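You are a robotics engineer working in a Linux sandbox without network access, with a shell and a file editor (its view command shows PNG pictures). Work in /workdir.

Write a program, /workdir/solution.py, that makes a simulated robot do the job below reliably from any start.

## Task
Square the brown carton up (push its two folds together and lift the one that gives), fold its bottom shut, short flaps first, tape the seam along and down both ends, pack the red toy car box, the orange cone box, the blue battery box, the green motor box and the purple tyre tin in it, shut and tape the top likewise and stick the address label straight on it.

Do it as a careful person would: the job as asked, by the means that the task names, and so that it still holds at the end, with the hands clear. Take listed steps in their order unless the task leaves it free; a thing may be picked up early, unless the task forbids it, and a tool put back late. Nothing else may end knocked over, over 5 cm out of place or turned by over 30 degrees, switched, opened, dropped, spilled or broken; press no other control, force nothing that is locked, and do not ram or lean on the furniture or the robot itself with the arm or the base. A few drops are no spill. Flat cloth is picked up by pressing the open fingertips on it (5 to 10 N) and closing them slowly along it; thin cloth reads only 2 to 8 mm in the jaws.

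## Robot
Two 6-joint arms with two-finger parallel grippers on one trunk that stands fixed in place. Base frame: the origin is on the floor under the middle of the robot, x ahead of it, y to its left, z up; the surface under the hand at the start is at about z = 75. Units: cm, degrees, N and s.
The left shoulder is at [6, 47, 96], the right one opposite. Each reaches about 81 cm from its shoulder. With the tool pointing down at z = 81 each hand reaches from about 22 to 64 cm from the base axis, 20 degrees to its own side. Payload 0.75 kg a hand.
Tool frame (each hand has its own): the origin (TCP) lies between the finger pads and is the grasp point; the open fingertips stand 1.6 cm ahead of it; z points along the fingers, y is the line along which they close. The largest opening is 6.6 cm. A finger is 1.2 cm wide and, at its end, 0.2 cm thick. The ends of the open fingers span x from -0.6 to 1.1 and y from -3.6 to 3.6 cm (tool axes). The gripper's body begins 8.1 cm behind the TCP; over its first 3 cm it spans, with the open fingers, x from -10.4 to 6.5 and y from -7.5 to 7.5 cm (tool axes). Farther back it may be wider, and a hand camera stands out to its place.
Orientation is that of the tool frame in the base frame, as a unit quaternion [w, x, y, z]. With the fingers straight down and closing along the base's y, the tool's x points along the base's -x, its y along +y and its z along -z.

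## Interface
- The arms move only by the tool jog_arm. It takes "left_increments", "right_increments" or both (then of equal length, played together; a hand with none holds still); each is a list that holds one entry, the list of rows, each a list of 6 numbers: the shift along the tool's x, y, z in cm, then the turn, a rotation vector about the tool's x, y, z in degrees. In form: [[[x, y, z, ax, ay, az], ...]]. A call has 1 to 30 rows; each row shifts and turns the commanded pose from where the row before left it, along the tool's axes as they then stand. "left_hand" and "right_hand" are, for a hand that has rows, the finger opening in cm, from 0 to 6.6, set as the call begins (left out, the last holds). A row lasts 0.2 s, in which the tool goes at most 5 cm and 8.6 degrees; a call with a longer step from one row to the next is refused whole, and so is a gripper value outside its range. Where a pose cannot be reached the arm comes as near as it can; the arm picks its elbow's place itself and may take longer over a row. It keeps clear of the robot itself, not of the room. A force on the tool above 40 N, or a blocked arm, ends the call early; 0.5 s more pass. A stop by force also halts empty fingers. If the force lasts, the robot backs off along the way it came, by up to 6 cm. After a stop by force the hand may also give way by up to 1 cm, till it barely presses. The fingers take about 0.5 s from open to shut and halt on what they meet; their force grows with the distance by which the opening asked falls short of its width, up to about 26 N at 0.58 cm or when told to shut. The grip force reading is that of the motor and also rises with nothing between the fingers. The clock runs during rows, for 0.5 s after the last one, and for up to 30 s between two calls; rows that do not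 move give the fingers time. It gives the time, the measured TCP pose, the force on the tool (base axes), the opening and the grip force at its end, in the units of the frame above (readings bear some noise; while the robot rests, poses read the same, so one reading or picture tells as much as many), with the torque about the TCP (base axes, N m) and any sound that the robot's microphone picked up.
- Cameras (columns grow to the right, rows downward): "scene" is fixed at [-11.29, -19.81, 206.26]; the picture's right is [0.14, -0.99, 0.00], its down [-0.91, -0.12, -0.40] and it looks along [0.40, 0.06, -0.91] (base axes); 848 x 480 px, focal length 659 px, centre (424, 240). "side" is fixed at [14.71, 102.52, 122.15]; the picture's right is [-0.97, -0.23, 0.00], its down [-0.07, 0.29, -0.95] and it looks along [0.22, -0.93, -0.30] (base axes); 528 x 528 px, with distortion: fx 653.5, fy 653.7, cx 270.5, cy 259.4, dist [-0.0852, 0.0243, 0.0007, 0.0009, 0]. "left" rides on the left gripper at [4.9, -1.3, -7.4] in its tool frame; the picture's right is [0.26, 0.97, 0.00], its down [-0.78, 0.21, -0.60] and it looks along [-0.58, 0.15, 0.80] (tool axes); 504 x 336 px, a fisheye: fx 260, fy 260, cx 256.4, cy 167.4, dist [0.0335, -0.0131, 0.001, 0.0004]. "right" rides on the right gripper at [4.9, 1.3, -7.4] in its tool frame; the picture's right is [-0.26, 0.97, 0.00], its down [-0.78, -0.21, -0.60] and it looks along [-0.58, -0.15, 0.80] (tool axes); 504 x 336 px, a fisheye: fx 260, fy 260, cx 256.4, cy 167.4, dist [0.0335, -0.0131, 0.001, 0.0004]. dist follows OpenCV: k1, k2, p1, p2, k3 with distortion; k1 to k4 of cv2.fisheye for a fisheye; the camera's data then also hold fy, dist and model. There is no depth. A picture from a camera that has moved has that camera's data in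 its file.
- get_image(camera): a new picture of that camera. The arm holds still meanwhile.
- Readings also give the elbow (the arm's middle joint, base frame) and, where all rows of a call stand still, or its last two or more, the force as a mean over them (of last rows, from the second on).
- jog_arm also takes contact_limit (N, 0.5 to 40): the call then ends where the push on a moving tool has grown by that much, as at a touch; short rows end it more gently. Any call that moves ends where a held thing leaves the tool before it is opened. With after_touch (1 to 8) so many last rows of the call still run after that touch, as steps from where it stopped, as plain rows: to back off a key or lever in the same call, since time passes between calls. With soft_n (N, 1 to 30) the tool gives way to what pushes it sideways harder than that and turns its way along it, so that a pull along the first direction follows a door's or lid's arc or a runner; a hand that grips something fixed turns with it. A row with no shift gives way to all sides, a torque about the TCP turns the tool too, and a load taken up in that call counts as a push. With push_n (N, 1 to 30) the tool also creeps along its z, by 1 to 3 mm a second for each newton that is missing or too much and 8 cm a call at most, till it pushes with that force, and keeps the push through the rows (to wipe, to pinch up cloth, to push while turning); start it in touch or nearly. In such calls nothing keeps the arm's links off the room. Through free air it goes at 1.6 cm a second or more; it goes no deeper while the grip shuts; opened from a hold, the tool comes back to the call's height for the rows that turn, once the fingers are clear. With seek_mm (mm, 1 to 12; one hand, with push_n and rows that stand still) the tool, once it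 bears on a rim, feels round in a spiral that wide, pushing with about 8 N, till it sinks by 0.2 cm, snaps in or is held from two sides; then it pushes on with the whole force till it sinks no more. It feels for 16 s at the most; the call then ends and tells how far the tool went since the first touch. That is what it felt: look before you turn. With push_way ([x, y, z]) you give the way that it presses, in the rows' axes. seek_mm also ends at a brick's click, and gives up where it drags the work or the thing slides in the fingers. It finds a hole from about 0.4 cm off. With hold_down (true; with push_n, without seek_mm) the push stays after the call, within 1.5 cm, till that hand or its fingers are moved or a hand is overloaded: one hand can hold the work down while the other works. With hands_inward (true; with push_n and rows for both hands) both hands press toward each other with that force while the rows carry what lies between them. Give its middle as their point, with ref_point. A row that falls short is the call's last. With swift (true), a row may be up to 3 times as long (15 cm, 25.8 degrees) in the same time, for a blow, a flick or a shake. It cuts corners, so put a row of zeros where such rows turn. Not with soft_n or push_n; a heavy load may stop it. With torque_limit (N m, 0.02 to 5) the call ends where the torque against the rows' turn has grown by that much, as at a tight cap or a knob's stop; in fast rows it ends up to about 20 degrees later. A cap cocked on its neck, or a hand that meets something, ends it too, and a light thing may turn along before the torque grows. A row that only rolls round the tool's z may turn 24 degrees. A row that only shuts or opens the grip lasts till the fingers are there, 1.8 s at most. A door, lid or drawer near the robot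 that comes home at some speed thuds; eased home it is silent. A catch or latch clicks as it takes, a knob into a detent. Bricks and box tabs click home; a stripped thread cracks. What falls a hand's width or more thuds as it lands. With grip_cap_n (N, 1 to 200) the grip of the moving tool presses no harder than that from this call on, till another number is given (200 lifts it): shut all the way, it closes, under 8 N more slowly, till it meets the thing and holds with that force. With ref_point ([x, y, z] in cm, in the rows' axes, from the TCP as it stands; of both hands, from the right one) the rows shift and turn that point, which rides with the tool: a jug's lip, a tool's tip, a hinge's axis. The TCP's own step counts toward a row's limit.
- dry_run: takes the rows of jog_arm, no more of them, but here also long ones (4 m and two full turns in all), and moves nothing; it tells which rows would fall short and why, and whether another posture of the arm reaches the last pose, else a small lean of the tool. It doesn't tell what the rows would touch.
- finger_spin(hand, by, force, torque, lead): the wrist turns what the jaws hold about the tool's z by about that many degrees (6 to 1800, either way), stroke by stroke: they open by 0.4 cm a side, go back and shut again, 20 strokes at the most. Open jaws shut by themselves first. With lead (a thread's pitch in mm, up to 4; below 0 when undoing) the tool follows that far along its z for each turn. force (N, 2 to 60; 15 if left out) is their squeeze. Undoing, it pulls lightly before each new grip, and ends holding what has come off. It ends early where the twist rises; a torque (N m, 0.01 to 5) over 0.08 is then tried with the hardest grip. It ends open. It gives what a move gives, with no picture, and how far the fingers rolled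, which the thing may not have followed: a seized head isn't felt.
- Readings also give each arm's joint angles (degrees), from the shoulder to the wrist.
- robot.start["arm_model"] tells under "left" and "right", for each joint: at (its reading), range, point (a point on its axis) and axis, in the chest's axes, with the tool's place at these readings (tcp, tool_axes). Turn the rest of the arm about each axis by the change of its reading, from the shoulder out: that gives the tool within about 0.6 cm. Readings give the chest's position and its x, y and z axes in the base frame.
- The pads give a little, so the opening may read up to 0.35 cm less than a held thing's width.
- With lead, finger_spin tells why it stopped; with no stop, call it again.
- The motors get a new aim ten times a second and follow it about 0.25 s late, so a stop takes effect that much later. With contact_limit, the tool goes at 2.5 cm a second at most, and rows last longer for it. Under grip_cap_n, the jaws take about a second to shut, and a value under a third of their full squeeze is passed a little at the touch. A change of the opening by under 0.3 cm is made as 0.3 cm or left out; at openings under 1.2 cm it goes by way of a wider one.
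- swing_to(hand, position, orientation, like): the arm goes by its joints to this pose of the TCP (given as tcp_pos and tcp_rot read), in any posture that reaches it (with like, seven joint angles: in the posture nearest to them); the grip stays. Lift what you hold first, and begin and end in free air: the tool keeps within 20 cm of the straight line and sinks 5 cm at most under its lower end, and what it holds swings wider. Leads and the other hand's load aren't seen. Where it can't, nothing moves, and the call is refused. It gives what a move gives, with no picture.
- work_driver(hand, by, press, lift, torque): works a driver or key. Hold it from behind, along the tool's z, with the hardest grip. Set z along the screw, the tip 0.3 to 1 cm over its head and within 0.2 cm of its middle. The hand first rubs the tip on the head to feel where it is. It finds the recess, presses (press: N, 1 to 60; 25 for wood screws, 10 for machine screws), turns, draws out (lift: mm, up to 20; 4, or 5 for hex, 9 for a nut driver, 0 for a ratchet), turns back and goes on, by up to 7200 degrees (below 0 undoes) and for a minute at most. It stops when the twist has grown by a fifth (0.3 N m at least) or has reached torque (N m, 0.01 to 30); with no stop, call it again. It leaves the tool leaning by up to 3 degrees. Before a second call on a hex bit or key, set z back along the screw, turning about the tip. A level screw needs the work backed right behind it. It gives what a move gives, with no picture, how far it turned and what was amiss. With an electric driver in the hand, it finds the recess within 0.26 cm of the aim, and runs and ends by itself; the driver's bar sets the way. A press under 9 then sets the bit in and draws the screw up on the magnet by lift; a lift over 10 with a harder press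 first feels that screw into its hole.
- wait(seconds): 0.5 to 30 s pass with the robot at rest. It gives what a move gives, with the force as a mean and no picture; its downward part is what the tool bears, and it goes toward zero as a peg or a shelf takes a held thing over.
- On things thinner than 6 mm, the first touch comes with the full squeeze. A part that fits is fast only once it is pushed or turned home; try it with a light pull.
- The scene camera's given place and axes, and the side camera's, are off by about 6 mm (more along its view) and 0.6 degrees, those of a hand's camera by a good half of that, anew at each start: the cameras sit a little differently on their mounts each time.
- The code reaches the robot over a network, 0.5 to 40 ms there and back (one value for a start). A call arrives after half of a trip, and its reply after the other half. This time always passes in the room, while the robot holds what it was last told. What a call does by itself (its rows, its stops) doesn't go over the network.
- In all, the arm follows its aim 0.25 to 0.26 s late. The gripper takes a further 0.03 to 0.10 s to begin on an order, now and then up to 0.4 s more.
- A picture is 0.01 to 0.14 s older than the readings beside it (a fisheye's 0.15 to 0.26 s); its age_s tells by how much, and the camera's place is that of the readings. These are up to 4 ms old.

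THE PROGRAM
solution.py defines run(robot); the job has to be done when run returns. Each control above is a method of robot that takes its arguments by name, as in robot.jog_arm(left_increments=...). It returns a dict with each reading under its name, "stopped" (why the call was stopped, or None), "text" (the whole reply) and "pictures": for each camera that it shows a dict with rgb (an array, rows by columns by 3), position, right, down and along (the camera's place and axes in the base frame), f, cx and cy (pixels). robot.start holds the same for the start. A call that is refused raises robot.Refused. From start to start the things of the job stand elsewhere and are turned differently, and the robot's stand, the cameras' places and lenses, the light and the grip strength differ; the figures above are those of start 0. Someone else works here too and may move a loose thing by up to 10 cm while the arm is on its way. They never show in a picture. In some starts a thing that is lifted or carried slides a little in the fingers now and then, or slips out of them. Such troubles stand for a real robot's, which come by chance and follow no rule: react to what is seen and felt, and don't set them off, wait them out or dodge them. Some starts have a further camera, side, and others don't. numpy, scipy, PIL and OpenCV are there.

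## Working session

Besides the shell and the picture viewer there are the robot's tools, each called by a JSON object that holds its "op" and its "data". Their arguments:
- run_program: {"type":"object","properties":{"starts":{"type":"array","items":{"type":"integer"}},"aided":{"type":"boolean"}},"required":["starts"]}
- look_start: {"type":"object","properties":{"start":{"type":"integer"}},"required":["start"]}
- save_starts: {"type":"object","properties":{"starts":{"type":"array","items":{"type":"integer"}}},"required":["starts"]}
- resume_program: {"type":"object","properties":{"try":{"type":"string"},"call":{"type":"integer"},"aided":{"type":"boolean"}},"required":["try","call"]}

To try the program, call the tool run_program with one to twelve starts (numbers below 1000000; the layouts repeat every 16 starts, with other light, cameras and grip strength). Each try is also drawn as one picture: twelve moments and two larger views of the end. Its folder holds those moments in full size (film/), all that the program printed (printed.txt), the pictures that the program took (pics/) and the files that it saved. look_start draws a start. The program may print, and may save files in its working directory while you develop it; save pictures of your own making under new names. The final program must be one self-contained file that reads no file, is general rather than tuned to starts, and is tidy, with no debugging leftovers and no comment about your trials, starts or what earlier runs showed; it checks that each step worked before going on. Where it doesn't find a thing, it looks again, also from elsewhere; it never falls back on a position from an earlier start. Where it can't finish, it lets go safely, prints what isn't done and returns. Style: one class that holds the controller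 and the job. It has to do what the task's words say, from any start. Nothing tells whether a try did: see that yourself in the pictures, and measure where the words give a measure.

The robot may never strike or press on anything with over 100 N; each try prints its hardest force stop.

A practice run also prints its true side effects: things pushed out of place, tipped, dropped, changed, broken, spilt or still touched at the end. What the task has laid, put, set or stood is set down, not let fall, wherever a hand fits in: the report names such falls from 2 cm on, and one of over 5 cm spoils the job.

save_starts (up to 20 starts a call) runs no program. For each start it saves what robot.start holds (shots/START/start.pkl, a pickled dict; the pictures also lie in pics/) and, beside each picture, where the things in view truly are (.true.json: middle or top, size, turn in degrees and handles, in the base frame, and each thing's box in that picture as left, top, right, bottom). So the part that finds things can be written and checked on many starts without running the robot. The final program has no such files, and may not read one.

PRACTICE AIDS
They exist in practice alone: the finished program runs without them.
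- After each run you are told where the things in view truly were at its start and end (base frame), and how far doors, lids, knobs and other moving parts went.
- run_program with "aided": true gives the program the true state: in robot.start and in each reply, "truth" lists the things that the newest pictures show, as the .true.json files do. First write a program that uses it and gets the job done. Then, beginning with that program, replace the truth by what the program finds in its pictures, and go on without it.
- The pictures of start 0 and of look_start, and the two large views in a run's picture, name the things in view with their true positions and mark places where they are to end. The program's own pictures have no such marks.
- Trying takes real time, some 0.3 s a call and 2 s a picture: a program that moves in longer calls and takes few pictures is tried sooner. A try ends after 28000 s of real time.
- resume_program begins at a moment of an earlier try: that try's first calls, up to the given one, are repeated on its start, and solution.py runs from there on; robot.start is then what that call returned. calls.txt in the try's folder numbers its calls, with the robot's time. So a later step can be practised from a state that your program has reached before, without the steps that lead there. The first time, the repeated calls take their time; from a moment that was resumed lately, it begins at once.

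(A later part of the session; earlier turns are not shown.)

```bash
cd /workdir && cat p/30_square.py p/33_carry.py p/35_flaps.py
```

```text
    # ------------------------------------------------------------ the carton's state

    def note(self, axes, upper, lower):
        """Takes the carton to stand with these axes, turned by its heading, and with its flaps at these angles."""
        self.attitude, self.upper, self.lower = axes, upper, lower
        self.looks['carton'] = 'brown', resting(panels(axes, upper, lower))

    def body(self, place=None, axes=None):
        """The pose of the carton's middle, as it is or as it would rest at a place with these axes."""
        middle, level = spot(self.place['carton'] if place is None else place)
        axes = self.attitude if axes is None else axes
        return middle - panels(axes, self.upper, self.lower)[..., 2].min() * Z, level @ axes

    def at(self, along, across, high):
        """The point so far along the carton's seam, across it and above its upper short flaps' hinges."""
        middle, axes = self.body()
        return middle + axes @ vec(along, across, RIM + high)

    def over_carton(self, place):
        """Whether a place lies within the upright carton's walls."""
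        middle, axes = self.body()
        return np.all(np.abs((spot(place)[0] - middle) @ axes)[:2] < (11.3, 7.8))

    def finger(self, point, axes, across=0.0):
        """The pose for a fingertip at such a point, with tool axes given in the carton's."""
        return tip_at(self.at(*point), self.body()[1] @ axes, across)

    def stand_back(self):
        """Takes the hands to where their cameras see the carton from its sides; gives all cameras' pictures."""
        target = spot(self.place['carton'])[0] + 8 * Z
        self.travel(**{hand: easiest(hand, [self.viewpoint(hand, target, pointing(-azimuth * SIDE[hand], dip), 40)
                                            for dip in (42, 55) for azimuth in (90, 105)]) for hand in SIDE},
                    left_hand=6.6, right_hand=6.6)
        return [self.look(name) for name in ('scene', *SIDE)]

    def find_carton(self):
        """Finds the opened carton from above and from its sides; gives the angle between its walls.

        After it has been carried, it may stand as was meant or have fallen back to how it stood before.
        """
        views = self.stand_back()
        if self.former:
            guises = (self.attitude, self.upper, self.lower), self.former
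            found = [match(views, ('brown', resting(panels(*guise))), self.place['carton'], 18, 85) for guise in guises]
            self.say('guises', *[np.append(*result[:2]) for result in found], cams=())
            best = int(found[1][1] > found[0][1])
            self.note(*guises[best])
            self.place['carton'], self.former = found[best][0], None
        views = self.seek('carton', views)
        figures, score, share = fit(views, 'brown', lambda at: within(at, resting(panels(self.attitude, self.upper, self.lower, at[3]))),
                                    np.append(self.place['carton'], 88), vec(0.4, 0.4, 2, 3))
        self.place['carton'] = figures[:3]
        self.say('square', figures, score, share, cams=())
        return figures[3]

    # ------------------------------------------------------------ squaring the carton

    def stop_pose(self, place, along, inward, high, lean=26):
        """The left hand's pose with its shut fingers at the flat carton's left fold."""
        return tip_at(within(place, (along, 19.2 - inward, high + 0.25)), turn(Z, place[2]) @ pointing(-90, 90 - lean, 180))

    def lift_pose(self, place, along, inward, high, lean=14):
        """The right hand's pose with the pad of its outer finger at the flat carton's right fold."""
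        return tip_at(within(place, (along, inward - 18.5, high)), turn(Z, place[2]) @ turn(X, lean) @ DOWN, -3.3)

    def make_room(self):
        """Slides the flat carton to where it lies straight and both its folds can be got at."""
        sheet = block((-12.7, -18.6, 0.5), (12.7, 18.6, 0.5))

        def merit(place):
            hands = [hand_points(self.stop_pose(place, -3, -1, 0.3), 0), hand_points(self.lift_pose(place, -3, -1.5, 0.3))]
            return (3 * min(self.room(np.vstack([within(place, sheet), *hands]), 'carton'), 2) - 0.3 * abs(place[2])
                    - 0.2 * abs(place[0] - near) - max(near - place[0], 0) - 0.1 * abs(place[1] + 17))

        near = max(42, self.place['table'][0] + 13)
        for _ in range(4):
            above = self.viewpoint('right', spot(self.place['tape gun'])[0] - 8 * X, pointing(45, 70), 40)
            self.travel(right=above)
            views = [self.look('scene'), self.look('right')]
            self.seek('tape gun', views)
            self.seek('carton', views)
            now = self.place['carton']
            best = max((vec(near + x, y, angle) for x in (0, 2) for y in range(-30, -5) for angle in (-8, 0, 8)), key=merit)
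            if merit(now) > merit(best) - 1.5:
                return
            press = [tip_at(within(place, (-2, -4, 1)), turn(Z, place[2]) @ DOWN) for place in np.linspace(now, best, 6)]
            self.travel(right=shifted(press[0], 2 * Z), right_hand=6.6)
            sink = -(self.touch('right', press[0]) + 1.0) * Z
            self.move(right=[shifted(pose, sink) for pose in press], step=0.8, angle=3, touching=['right'])
            self.move(right=shifted(press[-1], 5 * Z), step=1)

    def square_up(self):
        """Pushes the two folds together, lifts the right one and takes it over till the walls stand square."""
        for height in (0.8, 0.65, 0.95, 0.5, 0.8):
            self.make_room()
            if self.raise_fold(self.place['carton'], height):
                return
        raise RuntimeError('the carton does not open')

    def raise_fold(self, place, height):
        """One go at it, with the right fingertip so high against its fold; tells whether the carton gave."""
        def left(inward, high, lean=26):
            return self.stop_pose(place, -3, inward, high + level['left'], lean)

        def right(inward, high, lean=14):
            return self.lift_pose(place, -3, inward, high + level['right'], lean)

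        def follow(*angles):
            squeeze = np.interp(angles, (2, 10, 25, 45, 70, 90), (0.5, 2.1, 2.1, 1.2, 0.7, 0.3))
            self.move(left=[left(np.interp(a, (2, 10, 45, 90), (-0.3, 0.6, 0.3, -0.5)), np.interp(a, (60, 78), (-0.3, 3)),
                                 np.interp(a, (60, 82), (26, 36))) for a in angles],
                      right=[right(first + 15 * (1 - cos(a)) + more, height - 0.5 + 15 * sin(a) - np.interp(a, (25, 60), (0, 1.3)),
                                   np.interp(a, (30, 90), (14, 4))) for a, more in zip(angles, squeeze)],
                      step=0.7, touching=SIDE)

        def span():
            return np.linalg.norm(self.tip('left') - self.tip('right', -3.3))

        level = dict.fromkeys(SIDE, 0)
        self.travel(left=left(-1, 4), right=right(-1.5, 4), left_hand=0, right_hand=6.6)
        self.move(left=left(-1, 1.5), right=right(-1.5, 1.5), step=1)
        level['left'], level['right'] = -self.touch('left', left(-1, 0)), -self.touch('right', right(-1.5, 0))
        self.move(left=left(-0.8, 0), right=right(-1.5, height), step=0.5)
        self.move(left=left(-0.3, -0.3), right=right(-0.6, height), step=0.4, touching=SIDE)
        first = self.touch('right', right(-0.6, height), turn(Z, place[2]) @ Y, 3.5, needed=False) - 0.6
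        flat = span()
        self.say('at folds', level, first, flat)
        if first < 2:
            follow(*range(4, 17, 2))
            follow(*range(19, 38, 3))
            self.say('pushed', span() - flat)
        if first >= 2 or not 0.8 < flat - span() < 4.5 or self.lag('right') @ Y > -0.4:
            self.move(left=[left(-0.8, 0)] * 2 + [left(-1, 5)], right=[right(1, 2), right(-1.5, 2), right(-1.5, 5)], step=0.7)
            return False
        follow(*range(40, 62, 3))
        follow(*range(64, 92, 3))
        self.say('arc')
        top = vec(*self.tip('right', 3.3)[:2], TABLE + 15.75 + level['right'])
        self.move(right=pushing(tip_at(top, turn(Z, place[2]) @ turn(X, -4) @ DOWN, 3.3), (0, 3, -19)), angle=2)
        self.move(left=[left(-2, 5, 36), left(-6, 12, 36)], step=1.5)
        self.say('held')
        self.place['carton'] = vec(*within(place, (0, 7.6 + first, 0))[:2], place[2])
        self.note(LYING, OPEN, OPEN)
        return True

    def lock_square(self):
        """Folds in the left short flap, which keeps the walls square."""
        place = self.place['carton']

        def push(angle, out=0.5):
            point = (-4.65 - 5.5 * cos(angle) - out * sin(angle), 11.3 - 5.5 * sin(angle) + out * cos(angle), 8)
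            return tip_at(within(place, point), turn(Z, place[2]) @ pointing(-30, 20))

        self.travel(left=shifted(push(-20), 5 * Y + 4 * Z))
        self.move(left=push(-20))
        self.move(left=[pushing(push(angle), np.interp(angle, (0, 35), (0, 4)) * vec(sin(angle), -cos(angle), 0))
                        for angle in range(-10, 101, 10)], step=1)
        self.say('flap')
        self.move(left=[push(70), push(30, 1.5), shifted(push(-20), 3 * Y + 2 * Z), shifted(push(-20), 5 * Y + 7 * Z)], step=1.5)
        self.move(right=[shifted(self.aim['right'], up * Z) for up in (0, 1, 6)], step=1)
        self.note(LYING, (48, 0, 0, 0), OPEN)


    # ------------------------------------------------------------ moving the carton

    def tray_edge(self):
        return within(self.place['tray'], LOOKS['tray'][1][0])[:, 1].min()

    def bench(self):
        """The place at which both hands can work on the carton's upper end."""
        return vec(np.interp(self.place['table'][0], (15, 23, 31, 37), (36, 41, 41, 46)), min(-12, self.tray_edge() - 13.5), -5)

    def berth(self):
        """The place at which the carton is packed."""
        return vec(self.bench()[0] - 2, min(-19, self.tray_edge() - 27), 0)

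    def course(self, place, tip=0, yaw=0, lift=2.0):
        """The poses by which the carton goes to a place just above the table, tipped forward and turned on the way."""
        poses, start = [], self.place['carton']
        for t in np.linspace(0, 1, 13):
            axes = turn(Z, yaw * np.interp(t, (0.3, 1), (0, 1))) @ turn(Y, tip * np.interp(t, (0, 0.7), (0, 1))) @ self.attitude
            poses.append(shifted(self.body(start + t * (place - start), axes), lift * Z))
        self.place['carton'], self.former = place, (self.attitude, self.upper, self.lower)
        self.note(axes, self.upper, self.lower)
        return poses + [self.body()]

    def carry(self, along, slant, place, **way):
        """Takes the carton to a place by its upper right flap, gripped so far along it with the tool at this slant."""
        grasp = turn(Y, -slant) @ DOWN

        def on_flap(body, back=0.0):
            return body[0] + body[1] @ (vec(along, -7.7, 10.6) - back * grasp[:, 2]), body[1] @ grasp

        self.travel(right=shifted(on_flap(self.body(), 6), 1.5 * Z), right_hand=6.6)
        self.confirm('carton')
        self.move(right=[shifted(on_flap(self.body(), 1.5), 1.0 * Z), on_flap(self.body())], step=1.5)
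        self.grip('right', 0, touching=['right'], grip_cap_n=200)
        self.say('taken', self.opening('right'))
        require(0.12 < self.opening('right') < 0.8, 'the flap is not between the fingers')
        self.move(right=[on_flap(body) for body in self.course(place, **way)], step=1.5, angle=5, touching=['right'])
        self.say('carried', self.opening('right'))
        self.grip('right', 4)
        self.move(right=on_flap(self.body(), 6))
        self.find_carton()

    def upright(self):
        return self.attitude[2, 2] > 0.5

    def bring(self, place):
        """Takes the upright carton to a place, unless it is about there."""
        def there():
            return apart(self.place['carton'], place) < 4.5 and abs(self.place['carton'][2] - place[2]) < 13

        if not there():
            self.carry(0, 10, place, lift=0.2 if self.lower == SHUT else 2)
        require(there(), 'the carton has not come to its place')

    def stand_up(self):
        """Stands the lying carton on its far end, with its seam away from the robot."""
        if not self.upright():
            self.carry(1, 20, self.bench(), tip=90, yaw=-90)
        require(self.upright(), 'the carton has not stood up')

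    def tip_forward(self):
        """Takes the carton between both hands and sets it on its far wall."""
        def clasping(bodies, gap, force=0):
            return {hand: [pushing(tip_at(middle + axes @ vec(1.2 * side - 3.4, side * (7.85 + gap), 0.5),
                                          axes @ pointing(-90 * side, 0, -10 * side)), -side * force * axes[:, 1])
                           for middle, axes in bodies] for hand, side in SIDE.items()}

        self.travel(**{hand: shifted(poses[0], 4 * Z) for hand, poses in clasping([self.body()], 4).items()}, left_hand=6.6, right_hand=6.6)
        self.confirm('carton')
        self.move(**clasping([self.body()], 1.5), step=1.5)
        for gap in np.arange(0.6, -2.5, -0.4):
            self.move(**clasping([self.body()], gap), step=0.5, touching=SIDE)
            held = (self.lag('left') - self.lag('right'))[1]
            if held > 1:
                break
        require(held > 1, 'the carton is not between the hands')
        gap += held / 2
        self.move(**clasping([self.body()], gap, 7), step=0.5)
        self.say('clasped', gap, held)
        course = self.course(self.place['carton'] * (1, 1, 0), tip=90)
        leaving = clasping([self.body()], gap), clasping([self.body()], 4)
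        self.note(turn(Y, -90), OPEN, SHUT)
        self.move(**clasping(course, gap, 7), step=1, angle=4)
        self.say('tipped')
        self.move(**leaving[0], step=0.5, touching=SIDE)
        self.move(**leaving[1], step=1)
        self.find_carton()

    def turn_over(self):
        """Sets the carton on its far wall and then on its taped end, at the place for packing."""
        if self.upper == SHUT:
            self.tip_forward()
        if not self.upright():
            self.carry(2, -12, self.berth(), tip=90)
        require(self.upright() and self.lower == SHUT, 'the carton has not turned over')

    # ------------------------------------------------------------ folding an end shut

    def on_near_flap(self, angle, off=0.0):
        """The left hand's pose with its shut fingers on the near short flap at this angle, or so far off it."""
        radius, out = np.interp(angle, (30, 100), (5.2, 3.9)), 0.3 + off
        pose = self.finger((-11.3 + radius * sin(angle) - out * cos(angle), np.interp(angle, (80, 102), (-1, 1)),
                            radius * cos(angle) + out * sin(angle)), pointing(-25, 42, -60))
        force = 0 if off else np.interp(angle, (0, 35), (0, 4))
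        return pushing(pose, self.body()[1] @ (force * vec(cos(angle), 0, -sin(angle))))

    def on_far_flap(self, angle, radius=None, off=0.0):
        """The right hand's pose with the farther of its open fingers on the far short flap at this angle, or so far off it."""
        radius, lean = radius or np.interp(angle, (30, 95), (5.5, 6.6)), np.interp(angle, (20, 90), (28, 12))
        pose = self.finger((11.3 - radius * sin(angle) + (0.3 + off) * cos(angle), -1,
                            radius * cos(angle) + (0.2 + off) * sin(angle)), turn(X, lean) @ WEDGE, 3.3)
        force = 0 if off else np.interp(angle - self.upper[0], (0, 35, 105), (0, 26, 38)) / radius
        return pushing(pose, self.body()[1] @ (force * vec(-cos(angle), 0, -sin(angle))))

    def wedging(self, along, high, force=0):
        """The right hand's pose with its open fingers between the short flaps' edges."""
        return pushing(self.finger((along, -3.6, high), pointing(0, 86, 90)), -force * Z)

    def on_long_flap(self, hand, angle, force=0.0, up=0.0, along=None):
        """The pose with the flank of the shut fingers on the edge of the hand's long flap, bearing down on it."""
        side, level = SIDE[hand], self.body()[1]
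        axes = level @ pointing(-78 * side, np.interp(angle, (55, 85), (15, 26)), 180)
        edge = self.at(along or (-5.5 if hand == 'left' else 0), side * 7.7 * (1 - sin(angle)), 0.45 + 7.7 * cos(angle) + 0.17 * sin(angle) + up)
        return pushing((edge - axes @ vec(-1.2, 0, -0.4), axes), -force * Z)

    def crease(self, hand, first, last):
        """Folds the hand's long flap on between these angles."""
        self.move(**{hand: [self.on_long_flap(hand, angle, np.interp(angle, (35, 60, 85), (8.5, 6, 5.5)))
                            for angle in range(first, last + 1, 5)]}, step=0.7)
        self.say(f'{hand} {last}')
        require(self.lag(hand)[2] < (0.75 if last < 60 else 1.5), f'the {hand} flap is jammed')

    def let_go(self, hand):
        """Lets the hand's long flap come up gently, and leaves it."""
        self.move(**{hand: [self.on_long_flap(hand, angle, np.interp(angle, (45, 80), (0, 4))) for angle in range(80, 34, -5)]
                     + [self.on_long_flap(hand, 20, up=3), shifted(self.on_long_flap(hand, 0, up=6), 4 * SIDE[hand] * Y)]}, step=1.5)

    def fold_short_flaps(self):
        """Folds both short flaps in, and leaves the right hand's open fingers holding them down."""
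        near = [self.on_near_flap(min(angle + max(angle - 50, 0) / 3, 102)) for angle in range(-15, 106, 8)]
        far = [self.on_far_flap(angle) for angle in range(-15, 90, 8)]
        self.travel(left=self.on_near_flap(-25, 3), right=shifted(self.on_far_flap(max(self.upper[0] - 30, -15)), 4.5 * Z),
                    left_hand=0, right_hand=6.6)
        self.confirm('carton')
        if self.upper[0]:       # a creased far flap cannot bear against the near one; pressed down, it pins the carton
            self.move(left=near[0], right=[self.on_far_flap(angle, 3.8) for angle in range(20, 91, 10)], step=1)
            self.say('pinned')
            self.move(left=near, step=1)
            self.say('near')
            self.move(right=[self.on_far_flap(90, 3.8, 1.5), self.on_far_flap(80, 6.2, 2), self.on_far_flap(85, 6.2)], step=1)
        else:
            self.move(left=near, right=far, step=1)
        self.say('short flaps')
        self.note(UPRIGHT, (90, 90, 0, 0), self.lower)
        before = self.place['carton']
        self.find('carton', [self.look('scene')], 6, 10)
        self.note(UPRIGHT, (55, 55, 0, 0), self.lower)
        require(apart(before, self.place['carton']) < 2.8, 'the carton has slid away from the near flap')
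        self.move(right=[self.wedging(1.6, -0.4, 4), self.wedging(1.0, -1.8, 4)], step=0.7)
        self.say('far down')
        self.move(right=self.wedging(0, -3, 4), step=0.5)
        self.say('wedge')
        self.move(left=[self.on_near_flap(90, 1.5), self.on_near_flap(30, 5), self.on_near_flap(20, 9)], step=1.5)
        self.say('wedged')

    def fold_shut(self):
        """Folds the upper end's short flaps in and the left flap over them, which keeps them down; then the right flap."""
        if not self.upper[2]:
            self.bring(self.bench())
            self.fold_short_flaps()
            self.travel(left=self.on_long_flap('left', 0, up=3))
            self.move(left=self.on_long_flap('left', 0), step=1)
            self.crease('left', 0, 40)
            self.move(right=[self.wedging(0, -2), self.wedging(0, 11), shifted(self.wedging(0, 15), -7 * Y)], step=2)
            self.crease('left', 45, 85)
            self.note(UPRIGHT, (90, 90, 42, 0), self.lower)
            self.let_go('left')
            self.find_carton()
        self.travel(right=self.on_long_flap('right', 0, up=3), right_hand=0)
        self.confirm('carton')
        self.move(right=self.on_long_flap('right', 0), step=1)
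        self.crease('right', 0, 85)
        self.note(UPRIGHT, AJAR, self.lower)
        self.let_go('right')
        self.find_carton()

    def on_face(self, angle, off=0.0):
        """The right hand's pose with its shut fingertips on the creased right flap at this angle, or so far off it."""
        out, force = 0.65 + off, 0 if off else np.interp(angle, (40, 90), (0, 8))
        pose = self.finger((5.5, 5 * sin(angle) - out * cos(angle) - 7.7, 0.45 + 5 * cos(angle) + out * sin(angle)),
                           pointing(80, 55, 180))
        return pushing(pose, self.body()[1] @ (force * vec(0, cos(angle), -sin(angle))))

    def holding(self, along, across, high, force=0, dip=28):
        """The left hand's pose with its shut fingers laid over the long flaps."""
        return pushing(self.finger((along, across, 1.35 + high), pointing(-80, dip, 180)), -force * Z)

    def hold_shut(self):
        """Closes both long flaps, the right one ahead, and leaves the left hand pressing on their seam."""
        self.travel(left=self.on_long_flap('left', 20, up=3, along=-3), right=self.on_face(20, 3), left_hand=0, right_hand=0)
        self.confirm('carton')
        angles = range(30, 91, 5)
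        self.note(UPRIGHT, SHUT, self.lower)
        self.former = UPRIGHT, AJAR, self.lower
        self.move(left=[self.on_long_flap('left', angle, np.interp(angle, (35, 85), (0, 6)), along=-3) for angle in angles],
                  right=[self.on_face(min(30 + 1.3 * (angle - 30), 90)) for angle in angles], step=0.7)
        self.say('closed')
        self.move(left=[self.holding(-3, -2.4, 0, 8), self.holding(-3, -2.4, 0, 21)], step=0.5)
        self.move(right=[self.on_face(90, 0.5), self.on_face(90, 3), shifted(self.on_face(90, 7), -12 * Y)], step=2)
        self.say('held')
```

```bash
cd /workdir && cat p/40_tape.py
```

```text
    # ------------------------------------------------------------ the tape gun

    def on_gun(self, place, angle=0):
        """The right hand's pose on the handle of the gun at this place, with the gun tipped up on its roller."""
        pivot = vec(11.6, GUN_GRASP[1], 0)
        return within(place, pivot + turn(Y, angle) @ (GUN_GRASP - pivot)), turn(Z, place[2]) @ DOWN

    def aloft(self, direction):
        """The right hand's pose beside the carton in which the gun can be turned round, with its head in this direction."""
        return vec(np.clip(self.place['table'][0] + 19, 40, 50), -49, 102), turn(Z, direction) @ DOWN

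    def note_gun(self, roller):
        """Takes the gun to be held, swung down between the pads, with its roller at this point of the tool."""
        axes = DOWN.T @ turn(Y, SWING)
        self.contact['right'] = roller
        self.load['right'] = roller + (np.vstack([block(s.min(0), s.max(0), 3) for s in BULK['tape gun']]) - ROLLER) @ axes.T
        self.weight['right'] = [(roller + axes @ (GUN_MIDDLE - ROLLER), 3.6 * Z)]

    def find_gun(self):
        target = np.clip(spot(self.place['tape gun'])[0], (42, -52, TABLE), (58, -25, TABLE))
        self.travel(right=self.viewpoint('right', target - 8 * X, pointing(45, 70), 30), right_hand=5)
        require(self.find('tape gun', [self.look('scene'), self.look('right')]), 'the tape gun does not lie where it should')
        return self.place['tape gun']

    def take_gun(self, place, pitch=0):
        """Grips the handle lightly and lifts it, so that the gun swings down between the pads; then grips hard."""
        self.gun_astray = True
        if self.gun_home is None:
            self.gun_home = place
        self.travel(right=shifted(self.on_gun(place, pitch), 5 * Z), right_hand=5)
        self.move(right=self.on_gun(place, pitch), step=1.5)
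        self.grip('right', 0, rows=7, touching=['right'], grip_cap_n=9)
        require(1.7 < self.opening('right') < 2.9, 'the handle is not between the fingers')
        del self.place['tape gun']
        self.held['right'] = 'tape gun', self.return_gun
        self.move(right=[pushing(self.on_gun(place, angle), 2 * Z) for angle in np.linspace(pitch, 40, 9)[1:]], step=1)
        self.grip('right', 0, touching=['right'], grip_cap_n=200)
        self.note_gun(DOWN.T @ turn(Y, SWING) @ (ROLLER - GUN_GRASP))
        self.move(right=shifted(self.on_gun(place, SWING), 5 * Z), step=1)
        self.say('lifted', self.opening('right'))
        self.travel(right=self.aloft(0))

    def return_gun(self):
        """Sets the gun down where it was taken from, its roller first."""
        self.travel(right=self.aloft(0))
        self.move(right=shifted(self.on_gun(self.gun_home, SWING), 6 * Z))
        self.move(right=self.on_gun(self.gun_home, SWING), step=1)
        self.weight['right'], self.load['right'], self.contact['right'] = [], np.zeros((0, 3)), TIP
        self.move(right=[self.on_gun(self.gun_home, angle) for angle in np.linspace(SWING, 0, 8)], step=1, touching=['right'])
        self.say('laid')
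        self.grip('right', 5)
        del self.held['right']
        self.place['tape gun'] = self.gun_home
        self.move(right=shifted(self.on_gun(self.gun_home), 8 * Z), step=2)

    def gun_view(self, name):
        """A picture in which neither the other things of the job count, nor what is grey or was amber all along."""
        seen = self.look(name)
        others = [within(self.place[thing], np.vstack(self.looks[thing][1])) for thing in self.place.keys() & LOOKS.keys() - {'tape gun'}]
        seen['clear'] *= unhidden(seen, others) * (seen['tint'][1] > 0.17) * (self.no_amber if name == 'scene' else True)
        return seen

    def sight_fallen_gun(self):
        """The gun's place, pitch and roll, wherever and whichever way it lies."""
        self.park()
        views = [self.gun_view('scene')]
        for target in ((30, -50), (35, -20), (40, -72), (58, -45), None):
            if (rough := lie_of_gun(views, vec(42, -40, 0), (28, 45))) is not None:
                break
            require(target, 'the tape gun is not to be seen')
            self.travel(right=self.vantage('right', vec(*target, TABLE), Z, 42), right_hand=6.6)
            views = [self.gun_view('right')]
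        self.place['tape gun'] = rough[:3]
        for toward in ((-0.5, -0.5, 1), (0.5, 0.2, 1)):
            self.travel(right=self.vantage('right', gun_solids(rough)[1].mean(0), unit(toward), 38), right_hand=6.6)
            views.append(self.gun_view('right'))
        at = lie_of_gun(views, rough, 10)
        self.say('fallen', rough, at, self.gun_lies(), cams=())
        self.keep('fallen', rough if at is None else at, [{k: v for k, v in p.items() if k != 'tint'} for p in views], self.gains, dict(self.robot.truth))
        require(at is not None, 'the tape gun does not show clearly')
        return np.r_[at[:2], wrapped(at[2:])]

    def hang_and_lay(self, at):
        """Lifts the gun by its butt till it hangs, and lays it down on its plate."""
        def arc(foot, direction, angles, lean, roll):
            return [(foot + turn(Z, direction) @ turn(Y, angle) @ vec(-28.2, 0, 3.2), pointing(direction, 90 - lean * angle, roll))
                    for angle in angles]

        def ease(plan):
            return min(15, *(leeway('right', pose) for pose in plan[0] + plan[1]))

        middle, axes = gun_pose(at)
        foot = middle + axes @ vec(-16.6, -3, 2.9) - turn(Z, at[2]) @ turn(Y, at[3]) @ vec(-28.2, 0, 2.9)
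        rise, fall, place = max(((arc(foot, at[2], np.linspace(at[3], 90, 10), lean, roll + 180 * (axes[2, 2] < 0)),
                                  arc(within(place, (11.6, -3, 0)), place[2], range(90, -1, -10), 0.45, roll), place)
                                 for roll in (0, 180) for lean in (0, 0.45)
                                 for place in self.gun_home + np.outer((0, 30, -30), Z)), key=ease)
        self.travel(right=shifted(rise[0], 9 * Z), right_hand=5.5)
        self.move(right=rise[0], step=1.5)
        self.grip('right', 0, rows=7, touching=['right'], grip_cap_n=14)
        self.say('butt', self.opening('right'))
        require(1.7 < self.opening('right') < 3.6, 'the handle is not between the fingers')
        self.move(right=[pushing(pose, 3 * Z) for pose in rise + [shifted(rise[-1], 3 * Z)]], step=1.5)
        self.say('hanging', self.opening('right'))
        require(self.opening('right') > 1.7, 'the tape gun has slipped')
        turning = self.route('right', shifted(fall[0], 3 * Z))
        line = np.linspace(self.aim['right'][0], turning[-1][0], len(turning))
        self.move(right=[pushing((point, pose[1]), 3 * Z) for point, pose in zip(line, turning)], step=2)
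        self.say('turned', self.opening('right'))
        self.move(right=fall, step=1.5, touching=['right'])
        self.grip('right', 5)
        self.move(right=shifted(fall[-1], 8 * Z), step=2)
        self.place['tape gun'] = place

    def right_gun(self):
        """Sees to it that the gun, which may have fallen, lies on its plate where the hand can take it."""
        for _ in range(5):
            at = self.sight_fallen_gun()
            self.place['tape gun'] = at[:3]
            middle, axes = gun_pose(at)
            grasp, pitch = middle + axes @ (GUN_GRASP + 0.6 * Z), max(at[3], 0)
            place = at[:3] + (grasp - self.on_gun(at[:3], pitch)[0]) * (1, 1, 0)
            handy = grasp[0] > 24 and min(leeway('right', self.on_gun(place, angle)) for angle in (0, 55)) > 6
            if abs(axes[2, 1]) > 0.7:       # on its edge: a stroke up the roll's side tips it over
                stroke = [tip_at(middle + side * axes[:, 2] + up * Z, DOWN) for side, up in ((9, 9), (7.5, -1.5), (0, 5.5), (0, 10))]
                self.travel(right=stroke[0], right_hand=0)
                self.move(right=stroke, step=1)
            elif handy and axes[2, 2] > 0.97:
                return
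            elif handy and (apart(place, self.gun_home) > 5 or abs(place[2] - self.gun_home[2]) > 30):
                self.take_gun(place, pitch)
                self.return_gun()
            else:
                self.hang_and_lay(at)
        raise RuntimeError('the tape gun does not lie flat')

    def tidy_gun(self):
        """Makes sure that the gun lies where it was taken from."""
        def at_home():
            place = self.find_gun()
            return apart(place, self.gun_home) < 3 and abs(place[2] - self.gun_home[2]) < 15

        if not at_home():
            self.take_gun(self.place['tape gun'])
            self.return_gun()
            require(at_home(), 'the tape gun is not back in its place')
        self.gun_astray = False

    # ------------------------------------------------------------ taping

    def rolling(self, along, high, lean, across=0.0, roll=0):
        """The right hand's pose with the gun's roller at this point of the carton, and its handle leaning toward the robot."""
        axes = self.body()[1] @ turn(X, -roll) @ turn(Y, -lean) @ np.column_stack([-Z, X, -Y]) @ turn(Y, -SWING) @ DOWN
        return self.at(along, across, high) - axes @ self.contact['right'], axes

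    def hold_down(self, along, across, force):
        """Presses with the left hand on another spot of the upper end."""
        self.move(left=[shifted(self.aim['left'], up * Z) for up in (0, 2)]
                  + [self.holding(along, across, high, push, 33) for high, push in ((2, 0), (0, 0), (0, force))], step=1)

    def roll(self, poses, way, force, outset=0):
        """Rolls tape on through these poses, pressing along a way of the carton."""
        way = self.body()[1] @ way
        poses = [pushing(pose, outset * way) for pose in poses]
        push = {'push_n': force, 'push_way': (way @ poses[0][1]).tolist(), 'touching': ['right'], 'step': 0.6}
        self.move(right=poses[0], step=0.7, touching=['right'])
        self.move(right=[poses[0]] * 12, **push)
        self.say('pressed', vec(*self.last['left_force']), vec(*self.last['right_force']), self.last['right_torque'][1], self.opening('right'))
        for pose in poses[1:]:
            self.move(right=pose, **push)
            self.say('rolled', vec(*self.last['right_force']), self.last['right_torque'][1], self.opening('right'))
        self.aim['right'] = self.pose('right')
        self.rebase('right')

    def tape_seam(self, aside):
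        """Rolls tape over the seam's far part; when that holds the flaps, the left hand makes way for the rest.

        The gun leans so that the push and the roller's drag together do not twist it in the jaws.
        """
        self.move(right=self.rolling(5, TOP + 2, 18, aside))
        self.roll([self.rolling(along, TOP - 0.5, 18, aside) for along in (5, 11.8)], -Z, 3)
        self.move(right=self.rolling(11.8, TOP + 3, 18, aside), step=1)
        self.hold_down(0, 5, 15)
        self.move(right=self.rolling(7, TOP + 2, 2, aside))
        self.roll([self.rolling(along, TOP - 0.5, 2, aside) for along in (7, -11.6)], -Z, 3)
        self.move(right=self.rolling(-11.6, TOP + 3, 2, aside), step=1)
        self.move(right=self.rolling(8, TOP + 3, 15, -2), step=2)
        self.hold_down(1, 0, 24)

    def tape_far_wall(self, aside):
        """Rolls tape down and up the far wall. The hand reaches past it by as much as the gun gives in the jaws."""
        lean = max(range(0, 21, 4), key=lambda lean: min(leeway('right', self.rolling(WALL - 4.5, 3, lean - 12)), 24))
        self.move(right=[self.rolling(WALL + 2, TOP + 2, 20), self.rolling(WALL + 2, -1.5, lean, aside)], step=1.5)
        self.roll([self.rolling(WALL - 4.1, high, lean - 12, aside) for high in (-1, -4.2, 3.3)], -X, 2, 4)
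        self.move(right=self.rolling(WALL, TOP + 4, 20, aside), step=1)

    def tape_near_wall(self, aside):
        """Turns the gun round and rolls tape down the near wall.

        The gun lies nearly level, so that the push does not twist it, and is rolled a little to clear the platform.
        """
        def pose(out, high, across=aside):
            return self.rolling(-WALL - out, high, 75, across, 13)

        self.travel(right=self.aloft(-60))
        self.travel(right=self.aloft(130))
        self.travel(right=pose(3, TOP + 4, -8))
        self.move(right=[pose(2.5, 3), pose(2.5, 0.8)], step=1.5)
        self.roll([pose(0, 0.8), pose(0, -3.9)], X, 6.5, 5)
        self.move(right=[pose(4, -2.5), pose(4, TOP + 4), pose(3, TOP + 4, -8)], step=1.5)
        self.travel(right=self.aloft(130))

    def tape(self, faces, aside):
        """Tapes these faces while the left hand holds the carton, aiming so far to the left of the seam."""
        if self.upper == SHUT and SEAM not in faces:
            self.travel(left=self.holding(1, 0, 3, dip=33), left_hand=0)
            self.hold_down(1, 0, 24)
        else:
            self.hold_shut()
        self.take_gun(self.find_gun())
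        self.travel(right=self.aloft(-60))
        self.find('carton', [self.look('scene')], 4)
        if faces != [NEAR]:
            way_in = [self.rolling(6, TOP + 3.5, 15, across) for across in (-20, -12, 0)]
            self.travel(right=way_in[0])
            self.move(right=way_in)
            if SEAM in faces:
                self.tape_seam(aside)
            if FAR in faces:
                self.tape_far_wall(aside)
            self.move(right=way_in[0], step=2)
        if NEAR in faces:
            self.tape_near_wall(aside)
        self.move(left=[self.holding(1, across, high, dip=33) for across, high in ((0, 0), (3, 4), (6, 9))], step=1)
        self.return_gun()

    def shows_tape(self, seen, middle, out, length):
        """Whether the picture shows tape on both sides of the seam's line, over a length of a face about this point."""
        axes = self.body()[1] @ np.column_stack([np.cross(Y, out), Y, out])
        plane = grid(self.at(*middle), axes, (length / 2, 6.5), 4)
        colours = cv2.blur(sample(seen, plane).astype('float32') * self.gains[seen['name']], (5, 3)) + 2
        redness = np.log(colours[..., 0] / colours[..., 2])
        lanes = np.minimum(redness[18:26].max(0), redness[27:35].max(0)) - np.median(np.r_[redness[:10], redness[-10:]])
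        self.say('tape', lanes.min(), np.median(lanes), cams=())
        self.keep('tape', sample(seen, grid(self.at(*middle), axes, (length / 2 + 3, 9), 8)), lanes)
        return lanes.min() > 0.2

    def bare_faces(self):
        """Looks at the seam and at both end walls; gives those that lack tape."""
        if self.upper != SHUT:
            return [SEAM, NEAR, FAR]
        bare = [] if self.shows_tape(self.look('scene'), (0, 0, 0.7), Z, 19) else [SEAM]
        self.park('left')
        for end in (FAR, NEAR):
            middle = (11.5 * end, 0, -2.65)
            self.travel(right=self.vantage('right', self.at(*middle), self.body()[1] @ unit((end, -0.5, 0.4)), 26))
            if not self.shows_tape(self.look('right'), middle, end * X, 4.5):
                bare.append(end)
        return bare

    def seal(self):
        """Tapes the upper end shut, and goes over what is still bare with another aim."""
        for aside in (0, 0.8, -0.8, None):
            if not (faces := self.bare_faces()):
                return self.tidy_gun()
            require(aside is not None, 'some of the tape is missing')
            self.tape(faces, aside)
            self.find_carton()
```

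```bash
cd /workdir && cat p/45_pack.py p/50_label.py p/90_run.py p/95_dev.py
```

```text
    # ------------------------------------------------------------ packing

    def on_thing(self, name, place, dip, up=0.0, back=0.0, tilt=0.0):
        """The pose round a thing at this place, or so far above and behind; the hand points along the place's heading.

        With a tilt, hand and thing lean about one of the thing's lower edges.
        """
        (_, width, height), (middle, level) = GOODS[name], spot(place)
        edge, axes = -np.sign(tilt) * width / 2 * Y, level @ turn(X, tilt) @ pointing(0, dip)
        point = edge + turn(X, tilt) @ (vec(3.3 - abs(SLOTS[name][1]), 0, height - 0.3) - edge)
        return middle + level @ point + up * Z - back * axes[:, 2], axes

    def ease(self, hand, name, place, dip):
        """How well the hand can come down round a thing at this place; negative where it cannot."""
        poses = [self.on_thing(name, place, dip, *off) for off in ((0, 0), (1, 10), (8, 0))]
        free = min(leeway(hand, pose) for pose in poses) - 10
        if free < -10:
            return -99
        points = np.vstack([hand_points(pose, min(GOODS[name][1] + 1.6, 6.6)) for pose in poses])
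        return min(free, 12, 8 * self.room(points, name, 'tray'))

    def grasps(self, name, place, hands, dips):
        """Ways to take up a thing at this place, as ease, hand, place and dip, the best first."""
        length, width, _ = GOODS[name]
        places = [place + (0, 0, turned) for turned in range(0, 360, 30 if length == width else 180)]
        return sorted(((self.ease(hand, name, place, dip) - dip / 100, hand, place, dip)
                       for place in places for hand in hands for dip in dips), key=lambda grasp: -grasp[0])

    def holds(self, hand):
        return 2.3 < self.opening(hand) < 6.3

    def pick(self, name, hands, dips):
        """Takes a thing up by its sides, in the best of these ways; gives the hand and its dip."""
        width, before = GOODS[name][1], vec(0, 0, 0)
        for _ in range(4):
            _, hand, place, dip = self.grasps(name, self.place[name], hands, dips)[0]
            self.travel(**{hand: self.on_thing(name, place, dip, 1, 10), hand + '_hand': 6.6})
            if apart(place, before) < 0.8:
                break
            before = place
            self.seek(name, [self.look(hand), self.look('scene')])
        self.move(**{hand: self.on_thing(name, place, dip, 0.5, 3.5), hand + '_hand': min(width + 1.8, 6.6)}, step=2)
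        self.move(**{hand: self.on_thing(name, place, dip)}, step=1, touching=[hand])
        require(self.lag(hand)[2] < 1, f'the fingers do not get round the {name}')
        self.grip(hand, 0, touching=[hand], grip_cap_n=200)
        self.say('gripped', name, hand, dip, place, self.opening(hand))
        require(self.holds(hand), f'the {name} is not between the fingers')
        point, axes = self.on_thing(name, place, dip)
        self.load[hand] = (within(place, LOOKS[name][1][0]) - point) @ axes
        self.held[hand] = name, lambda: self.put_by(hand, name, dip)
        del self.place[name]
        self.move(**{hand: self.on_thing(name, place, dip, 6)}, step=1.5)
        return hand, dip

    def put(self, hand, name, place, dip, start, over, tilt=0.0):
        """Feels down from a height over a place till the thing rests on what is there, lets it go and rises so high."""
        pose = self.on_thing(name, place, dip, start, tilt=tilt)
        self.move(**{hand: pose}, step=1.5)
        sunk = self.touch(hand, pose, most=start + 1.2, needed=False, firm=0.7)
        self.say('down', name, self.opening(hand), start - sunk)
        require(self.holds(hand), f'the {name} has slipped')
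        self.grip(hand, min(self.opening(hand) + 1.2, 6.6), touching=[hand])
        self.load[hand], self.place[name] = np.zeros((0, 3)), place
        del self.held[hand]
        self.move(**{hand: [self.on_thing(name, place, dip, up, tilt=tilt) for up in (6, over)]}, step=2)

    def put_by(self, hand, name, dip):
        """Sets the thing down on the table, at a place from which the right hand can take it to the carton."""
        def merit(place):
            worst = min(8 * self.room(within(place, block((-4.5, -4, 0.5), (4.5, 4, 0.5))), 'platform'), self.ease(hand, name, place, dip))
            if worst > 0:
                worst = min(worst, max(self.ease('right', name, place + (0, 0, turned), 61) for turned in (0, 180)))
            return min(worst, 9) - 0.1 * apart(place, middle)

        edge = self.place['table'][0]
        middle = vec(max(38, edge + 8), self.place['carton'][1] + 20)
        place = max((vec(*(middle + (x, y)), angle) for x in (-8, -4, 0, 4, 8) for y in (-4, -1, 2, 5) for angle in range(0, 360, 30)
                     if middle[0] + x > edge + 6), key=merit)
        self.say('relay', place, merit(place), cams=())
        self.travel(**{hand: self.on_thing(name, place, dip, 7)})
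        self.put(hand, name, place, dip, 2, 7)

    def stow(self, name):
        """Takes a thing to its slot in the carton; the hand leans so that its body keeps clear of the end walls."""
        self.find_carton()
        self.bring(self.berth())
        self.park('left')
        self.pick(name, ['right'], [61])
        along, across = SLOTS[name]
        slot = vec(*self.at(along, across, 0)[:2], self.place['carton'][2] + 90 * np.sign(across))
        tilt = -6 * np.sign(along * across) * max(abs(along) - 2.8, 0)
        self.travel(right=self.on_thing(name, slot, 61, 20.5, tilt=tilt))
        self.confirm('carton')
        self.put('right', name, slot, 61, 5, 20.5, tilt)
        self.travel(right=self.vantage('right', self.at(0, 0, -8), Z, 32), right_hand=6.6)
        self.seek(name, [self.look('right')], 8, 30)

    def pack(self, name):
        """Puts a thing in the carton with the right hand; where that cannot get at it, it is first set beside the carton."""
        self.park()
        overview = self.look('scene')
        overview['clear'] *= unhidden(overview, [within(self.place['tape gun'], points) for points in BULK['tape gun']])
        for other in GOODS.keys() & self.place.keys() - {name}:
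            self.find(other, [overview])
        self.seek(name, [overview], 12, 90)
        if not self.over_carton(self.place[name]):
            if self.grasps(name, self.place[name], ['right'], [61])[0][0] < 3:
                hand, dip = self.pick(name, SIDE, (61, 75, 90))
                self.put_by(hand, name, dip)
            self.stow(name)
        require(self.over_carton(self.place[name]), f'the {name} is not in the carton')
        del self.place[name]

    # ------------------------------------------------------------ the label

    def pinching(self, place, along, high, dip, back=0.0):
        """The left hand's pose, so far behind a point over a label's place, for a label that dips away from it."""
        axes = spot(place)[1] @ turn(Y, dip) @ pointing(-13, 0, 90)
        return tip_at(within(place, (along, 0, high)) - back * axes[:, 2], axes)

    def take_label(self):
        """Pinches the label's overhang and peels it off the feeder."""
        self.seek('label', [self.look('scene')])
        place = self.place['label']
        self.travel(left=shifted(self.pinching(place, -4.4, 7.9, 18, 6), 3 * Z), left_hand=3.2)
        self.move(left=[self.pinching(place, -4.4, 7.9, 18, back) for back in (4, 0)], step=1)
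        self.grip('left', 0, touching=['left'], grip_cap_n=200)
        self.say('pinched', self.opening('left'))
        self.move(left=[self.pinching(place, along, high, dip) for along, high, dip in
                        ((-4.3, 9.4, 20), (-4, 12, 22), (-2.8, 16, 20), (-3.5, 19.5, 15))], step=0.7)

    def sight_label(self, place, along, high):
        """Where the label would come to lie that the hand holds over this place."""
        def model(at):
            return [within(at, [(along + x, y, high + z) for x, z in ends for y in (-3.8, 3.8)])
                    for ends in zip(curve(at[3]), curve(at[3])[1:])]

        def curve(droop):
            dips = 15 + droop * vec(0, 0.6, 0.9, 1)
            return np.cumsum([(-1.3 * cos(15), 1.3 * sin(15)), *zip(2.85 * cos(dips), -2.85 * sin(dips))], axis=0)

        seen = self.look('scene')
        at, _, share = fit([seen], 'white', model, np.append(place, 25), vec(0.5, 0.5, 3, 5))
        self.say('label', at, at[:3] - place, share)
        require(share > 0.5, 'the label is not in the hand')
        return at[:3]

    def dabbing(self, place, along, across, up=0.0):
        """The right hand's pose with its fingertips pressing on the label at this place, or so far above."""
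        pose = tip_at(within(place, (along, across, 10.8 + up)), spot(place)[1] @ pointing(85, 65, 180))
        return pushing(pose, (0 if up else -9) * Z)

    def lay_label(self):
        """Lays the label along the seam, its far end first, and presses it on before letting it go."""
        self.find('carton', [self.look('scene')])
        goal = vec(*self.at(0, 2.5, 0)[:2], self.place['carton'][2])
        self.move(left=self.pinching(goal, -3.4, 19.5, 15))
        place = 2 * goal - self.sight_label(goal, -3.4, 19.5)
        self.move(left=self.pinching(place, -3.4, 19.5, 15))
        self.travel(right=self.dabbing(goal, 3, -14, 6), right_hand=1.8)
        self.move(left=[self.pinching(place, *where) for where in ((-3.4, 16, 15), (-3.7, 14.5, 15), (-4.1, 13, 15), (-4.2, 12.2, 18))],
                  step=0.5)
        self.say('laid', self.label_truth(), cams=())
        self.move(right=[self.dabbing(goal, 3.9, 0, 3), self.dabbing(goal, 3.9, 0, 0.5), self.dabbing(goal, 3.9, 0),
                         self.dabbing(goal, 3.9, 0, 1.5), self.dabbing(goal, 1, 0, 1.5), self.dabbing(goal, 1, 0)], step=1)
        self.say('pinned', self.label_truth(), cams=())
        self.move(left=[self.pinching(place, -4.2, 12.5, 18)] * 4, left_hand=1.3)
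        self.say('opened', self.label_truth(), cams=())
        self.move(left=[self.pinching(place, -7, 12.5, 18), self.pinching(place, -9, 14, 18, 2)], step=0.5)
        self.say('left', self.label_truth(), cams=())
        self.move(right=self.dabbing(goal, 1, 0, 3), step=1)

    def label_on_carton(self):
        """The label's place on the carton's top, or None."""
        self.park()
        views = [self.look('scene')]
        self.find('carton', views)
        place, _, share = match(views, ('white', [slab(11.4, 7.6, 10.7, 10.9)]), self.place['carton'], 6, 35)
        self.say('on carton', place, place - self.place['carton'], share, self.label_truth(), cams=())
        return place if share > 0.6 and self.over_carton(place) else None

    def stick_label(self):
        """Sticks the label on the carton's top and presses it down all over."""
        if self.label_on_carton() is None:
            self.take_label()
            self.lay_label()
        place = self.label_on_carton()
        require(place is not None, 'the label is not on the carton')
        self.travel(right=self.dabbing(place, 0, 0, 3), right_hand=1.8)
        for along, across in [(along, across) for along in (0, -3.9, 3.9) for across in (0, -2.6, 2.6)]:
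            self.move(right=[self.dabbing(place, along, across, up) for up in (2.2, 0, 0, 0, 2.2)], step=1)
        place = self.label_on_carton()
        require(place is not None and abs(place[2] - self.place['carton'][2]) < 8, 'the label is not straight on the carton')

    # ------------------------------------------------------------ the job

    def steps(self):
        return [('finding the things', self.get_bearings), ('squaring the carton up', self.open_up),
                ('standing it up', self.stand_up), ('folding its bottom shut', self.fold_shut), ('taping its bottom', self.seal),
                ('turning it over', self.turn_over),
                *[(f'packing the {name}', lambda name=name: self.pack(name)) for name in GOODS],
                ('folding its top shut', self.fold_top), ('taping its top', self.seal), ('sticking the label on', self.stick_label)]

    def open_up(self):
        if self.attitude is None:
            self.square_up()
            self.lock_square()
        require(self.find_carton() > 72, 'its walls do not stand square')

    def fold_top(self):
        self.find_carton()
        self.fold_shut()

    def withdraw(self):
        """Puts down what the hands still hold, notes where they lost the rest, and draws them back."""
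        self.last = self.robot.wait(seconds=1)
        for hand in SIDE:
            point, axes = self.aim[hand] = self.pose(hand)
            self.rebase(hand)
            if hand in self.held and self.opening(hand) < 1:
                self.place[self.held.pop(hand)[0]] = (point + axes @ np.vstack([TIP, self.load[hand]]).mean(0)) * (1, 1, 0)
                self.load[hand], self.weight[hand], self.contact[hand] = np.zeros((0, 3)), [], TIP
            if hand not in self.held:
                self.grip(hand, min(self.opening(hand) + 1.5, 6.6))
                away = point + (6 * Z if axes[2, 2] < -0.75 else 2 * Z - 4 * axes[:, 2]), axes
                if leeway(hand, away) > 6:
                    self.move(**{hand: away}, step=1.5)
        for hand in SIDE.keys() - self.held:
            self.park(hand)
        for _, put_down in list(self.held.values()):
            put_down()
        self.park()

    def recover(self):
        """After a mishap: frees the hands, and looks at how things now are."""
        self.withdraw()
        if self.gun_astray:
            self.right_gun()
        if self.attitude is not None:
            self.find_carton()

    def attempt(self, what, step):
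        """Does a step, beginning anew after each mishap; tells whether it got done."""
        for again in range(TRIES):
            try:
                if again:
                    self.recover()
                step()
                return True
            except (RuntimeError, self.robot.Refused) as error:
                print(f'While {what}: {error}')
        return False


import pickle, glob, os, time
np.set_printoptions(precision=1, suppress=True, linewidth=200)


import builtins
def print(*a, **k):
    if 'MOCK' in globals(): return builtins.print(*a, **k)
    with open('log.txt', 'a') as f: builtins.print(*a, file=f)
    if not str(a[0]).startswith((' #', '==', '   ')) or 'LOUD' in globals(): builtins.print(*a)


class Counter:
    def __init__(s, robot): s.r = robot; s.n = 0; s.start = robot.start; s.Refused = getattr(robot, 'Refused', Exception); s.truth = {}
    def __getattr__(s, k):
        def f(**a):
            out = getattr(s.r, k)(**a); s.n += 1
            if k == 'get_image': s.truth.update({t['name']: dict(t, n=s.n) for t in out.get('truth', [])})
            elif out.get('stopped') and 'contact_limit' not in a: print('   STOP', s.n, out['stopped'][:60])
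            if out.get('sound'): print('   SOUND', s.n, out['sound'])
            return out
        return f


class Dev(Packer):
    def told(s, since=0):
        T = {n: t for n, t in s.robot.truth.items() if t['n'] > since}; c = T.get('brown carton')
        return (f"C{c['centre']} {c.get('yaw')} t{c.get('tilt')} " if c else '') + ' '.join(sorted(f"{n.split()[2][0]}{n.split()[3][0]}={t['now']:.0f}" for n, t in T.items() if n.startswith('brown') and 'now' in t and abs(t['now']) > 1 and n[13:] not in ('back wall',)))
    def label_truth(s):
        if 'MOCK' in globals() or not VERBOSE: return ''
        s.look('scene'); t = s.robot.truth.get('address label'); return f"{t['centre']} {t.get('yaw')} t{t.get('tilt')} {t.get('foot_top_z')}" if t else ''
    def gun_lies(s):
        t = s.robot.truth.get('red tape gun'); return f"G{t['centre']} {t.get('yaw')} t{t.get('tilt')} h{t.get('handles')}" if t else ''
    def gun_truth(s, n):
        t = s.robot.truth.get('red tape gun')
        if 'tape gun' in s.place or not t or t['n'] <= n or 'handles' not in t: return ''
        p, R = s.pose('right'); c = vec(*t['handles'][0]); w = vec(*t['centre']) - c; a = unit(np.cross(w, R[:, 1])); h = turn(a, -11.3) @ unit(w); b = np.cross(a, h)
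        P = c + 23.3 * h - 2.7 * b; m, K = s.body(); ht = R.T @ h
        return f"roller{(P - m) @ K - RIM * Z} lean {np.degrees(np.arcsin(h @ K[:, :2]))} swing {heading((-ht[0], ht[2])):.1f} off{R.T @ (P - p) - s.contact['right']}"
    def say(s, *a, cams=('scene',)):
        if 'MOCK' in globals() or not VERBOSE: return
        n = s.robot.n
        for c in cams: s.log.append(('say', a[0], {k: v for k, v in s.look(c).items() if k != 'tint'}, {h: s.pose(h) for h in SIDE}, s.gains, dict(s.robot.truth)))
        print(f' #{n}', *[np.round(v, 2) if isinstance(v, (float, np.ndarray)) else {k: round(float(w), 2) for k, w in v.items()} if isinstance(v, dict) else v for v in a], *[f"{h[0]}{s.lag(h)}" for h in SIDE], s.told(n), s.gun_truth(n))
    def keep(s, *a):
        if 'MOCK' not in globals(): s.log.append((*a, {}))
    def find(s, name, views, *a, **k):
        if 'MOCK' in globals(): return True
        before = s.place[name]; r = Packer.find(s, name, views, *a, **k)
        if s.index and (name not in GOODS or len(a) or len(views) > 1 or apart(before, s.place[name]) > 1):
            s.log.append((name, s.place[name], s.looks[name], [{k: v for k, v in p.items() if k != 'tint'} for p in views], s.gains, dict(s.robot.truth)))
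            print(f' #{s.robot.n} found' if r else f' #{s.robot.n} NOT FOUND', name, s.place[name], f'{apart(before, s.place[name]):.1f}', s.told(s.robot.n - 6) if name == 'carton' else '')
        return r


def saved_state(start):
    best = []
    for folder in sorted(glob.glob('/workdir/runs/*/calls.txt'))[-40:]:
        times = {int(l.split()[0]): float(l.split()[1]) for l in open(folder) if l[0].isdigit()}
        for path in glob.glob(folder[:-9] + 'state_*.pkl'):
            n = int(path.split('_')[-1][:-4])
            if abs(times.get(n, -9) - start['t']) < 0.3:
                st = pickle.load(open(path, 'rb'))
                best.append((abs(times[n] - start['t']) + sum(np.linalg.norm(forward(h, np.delete(start[h + '_joint angles'], 2) + st['offset'][h])[0] - st['aim'][h][0]) for h in SIDE), path, n))
    return min(best)[1:]


def run(robot):
    resumed = 'MOCK' not in globals() and ('arm_model' not in robot.start or robot.start.get('t', 1) > 0)
    d = Dev.__new__(Dev) if resumed else Dev(Counter(robot)); d.log = []; first = 0
    if 'MOCK' in globals(): robot.prepare(d); first = 1
    elif resumed:
        d.robot = Counter(robot); path, n = globals().get('STATE') or saved_state(robot.start); print('from', path[14:]); state = pickle.load(open(path, 'rb')); d.former = None; d.gun_astray = False; d.no_amber = True; d.__dict__.update(state); d.robot.n = n; d.last = d.robot.wait(seconds=0.5)
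        first = globals().get('STEP', state['index'] + 1)
        if 'PATCH' in globals(): PATCH(d)
    try:
        for d.index, (what, step) in list(enumerate(d.steps()))[first:globals().get('LAST')]:
            if 'MOCK' in globals(): robot.stage = f'{d.index} {what[-14:]}'; step(); continue
            if not d.attempt(what, step): print('FAIL', what, d.robot.n); break
            pickle.dump({k: v for k, v in d.__dict__.items() if k not in ('robot', 'log', 'last')}, open(f'state_{d.robot.n}.pkl', 'wb')); print(f'== {d.index} {what} #{d.robot.n} t={d.last["t"]:.0f}')
        else: 'MOCK' in globals() or print('ALL DONE')
    except RuntimeError as e: print('FAIL', what, d.robot.n, e)
    finally:
        if 'MOCK' not in globals(): pickle.dump(d.log, open('finds.pkl', 'wb'))
```

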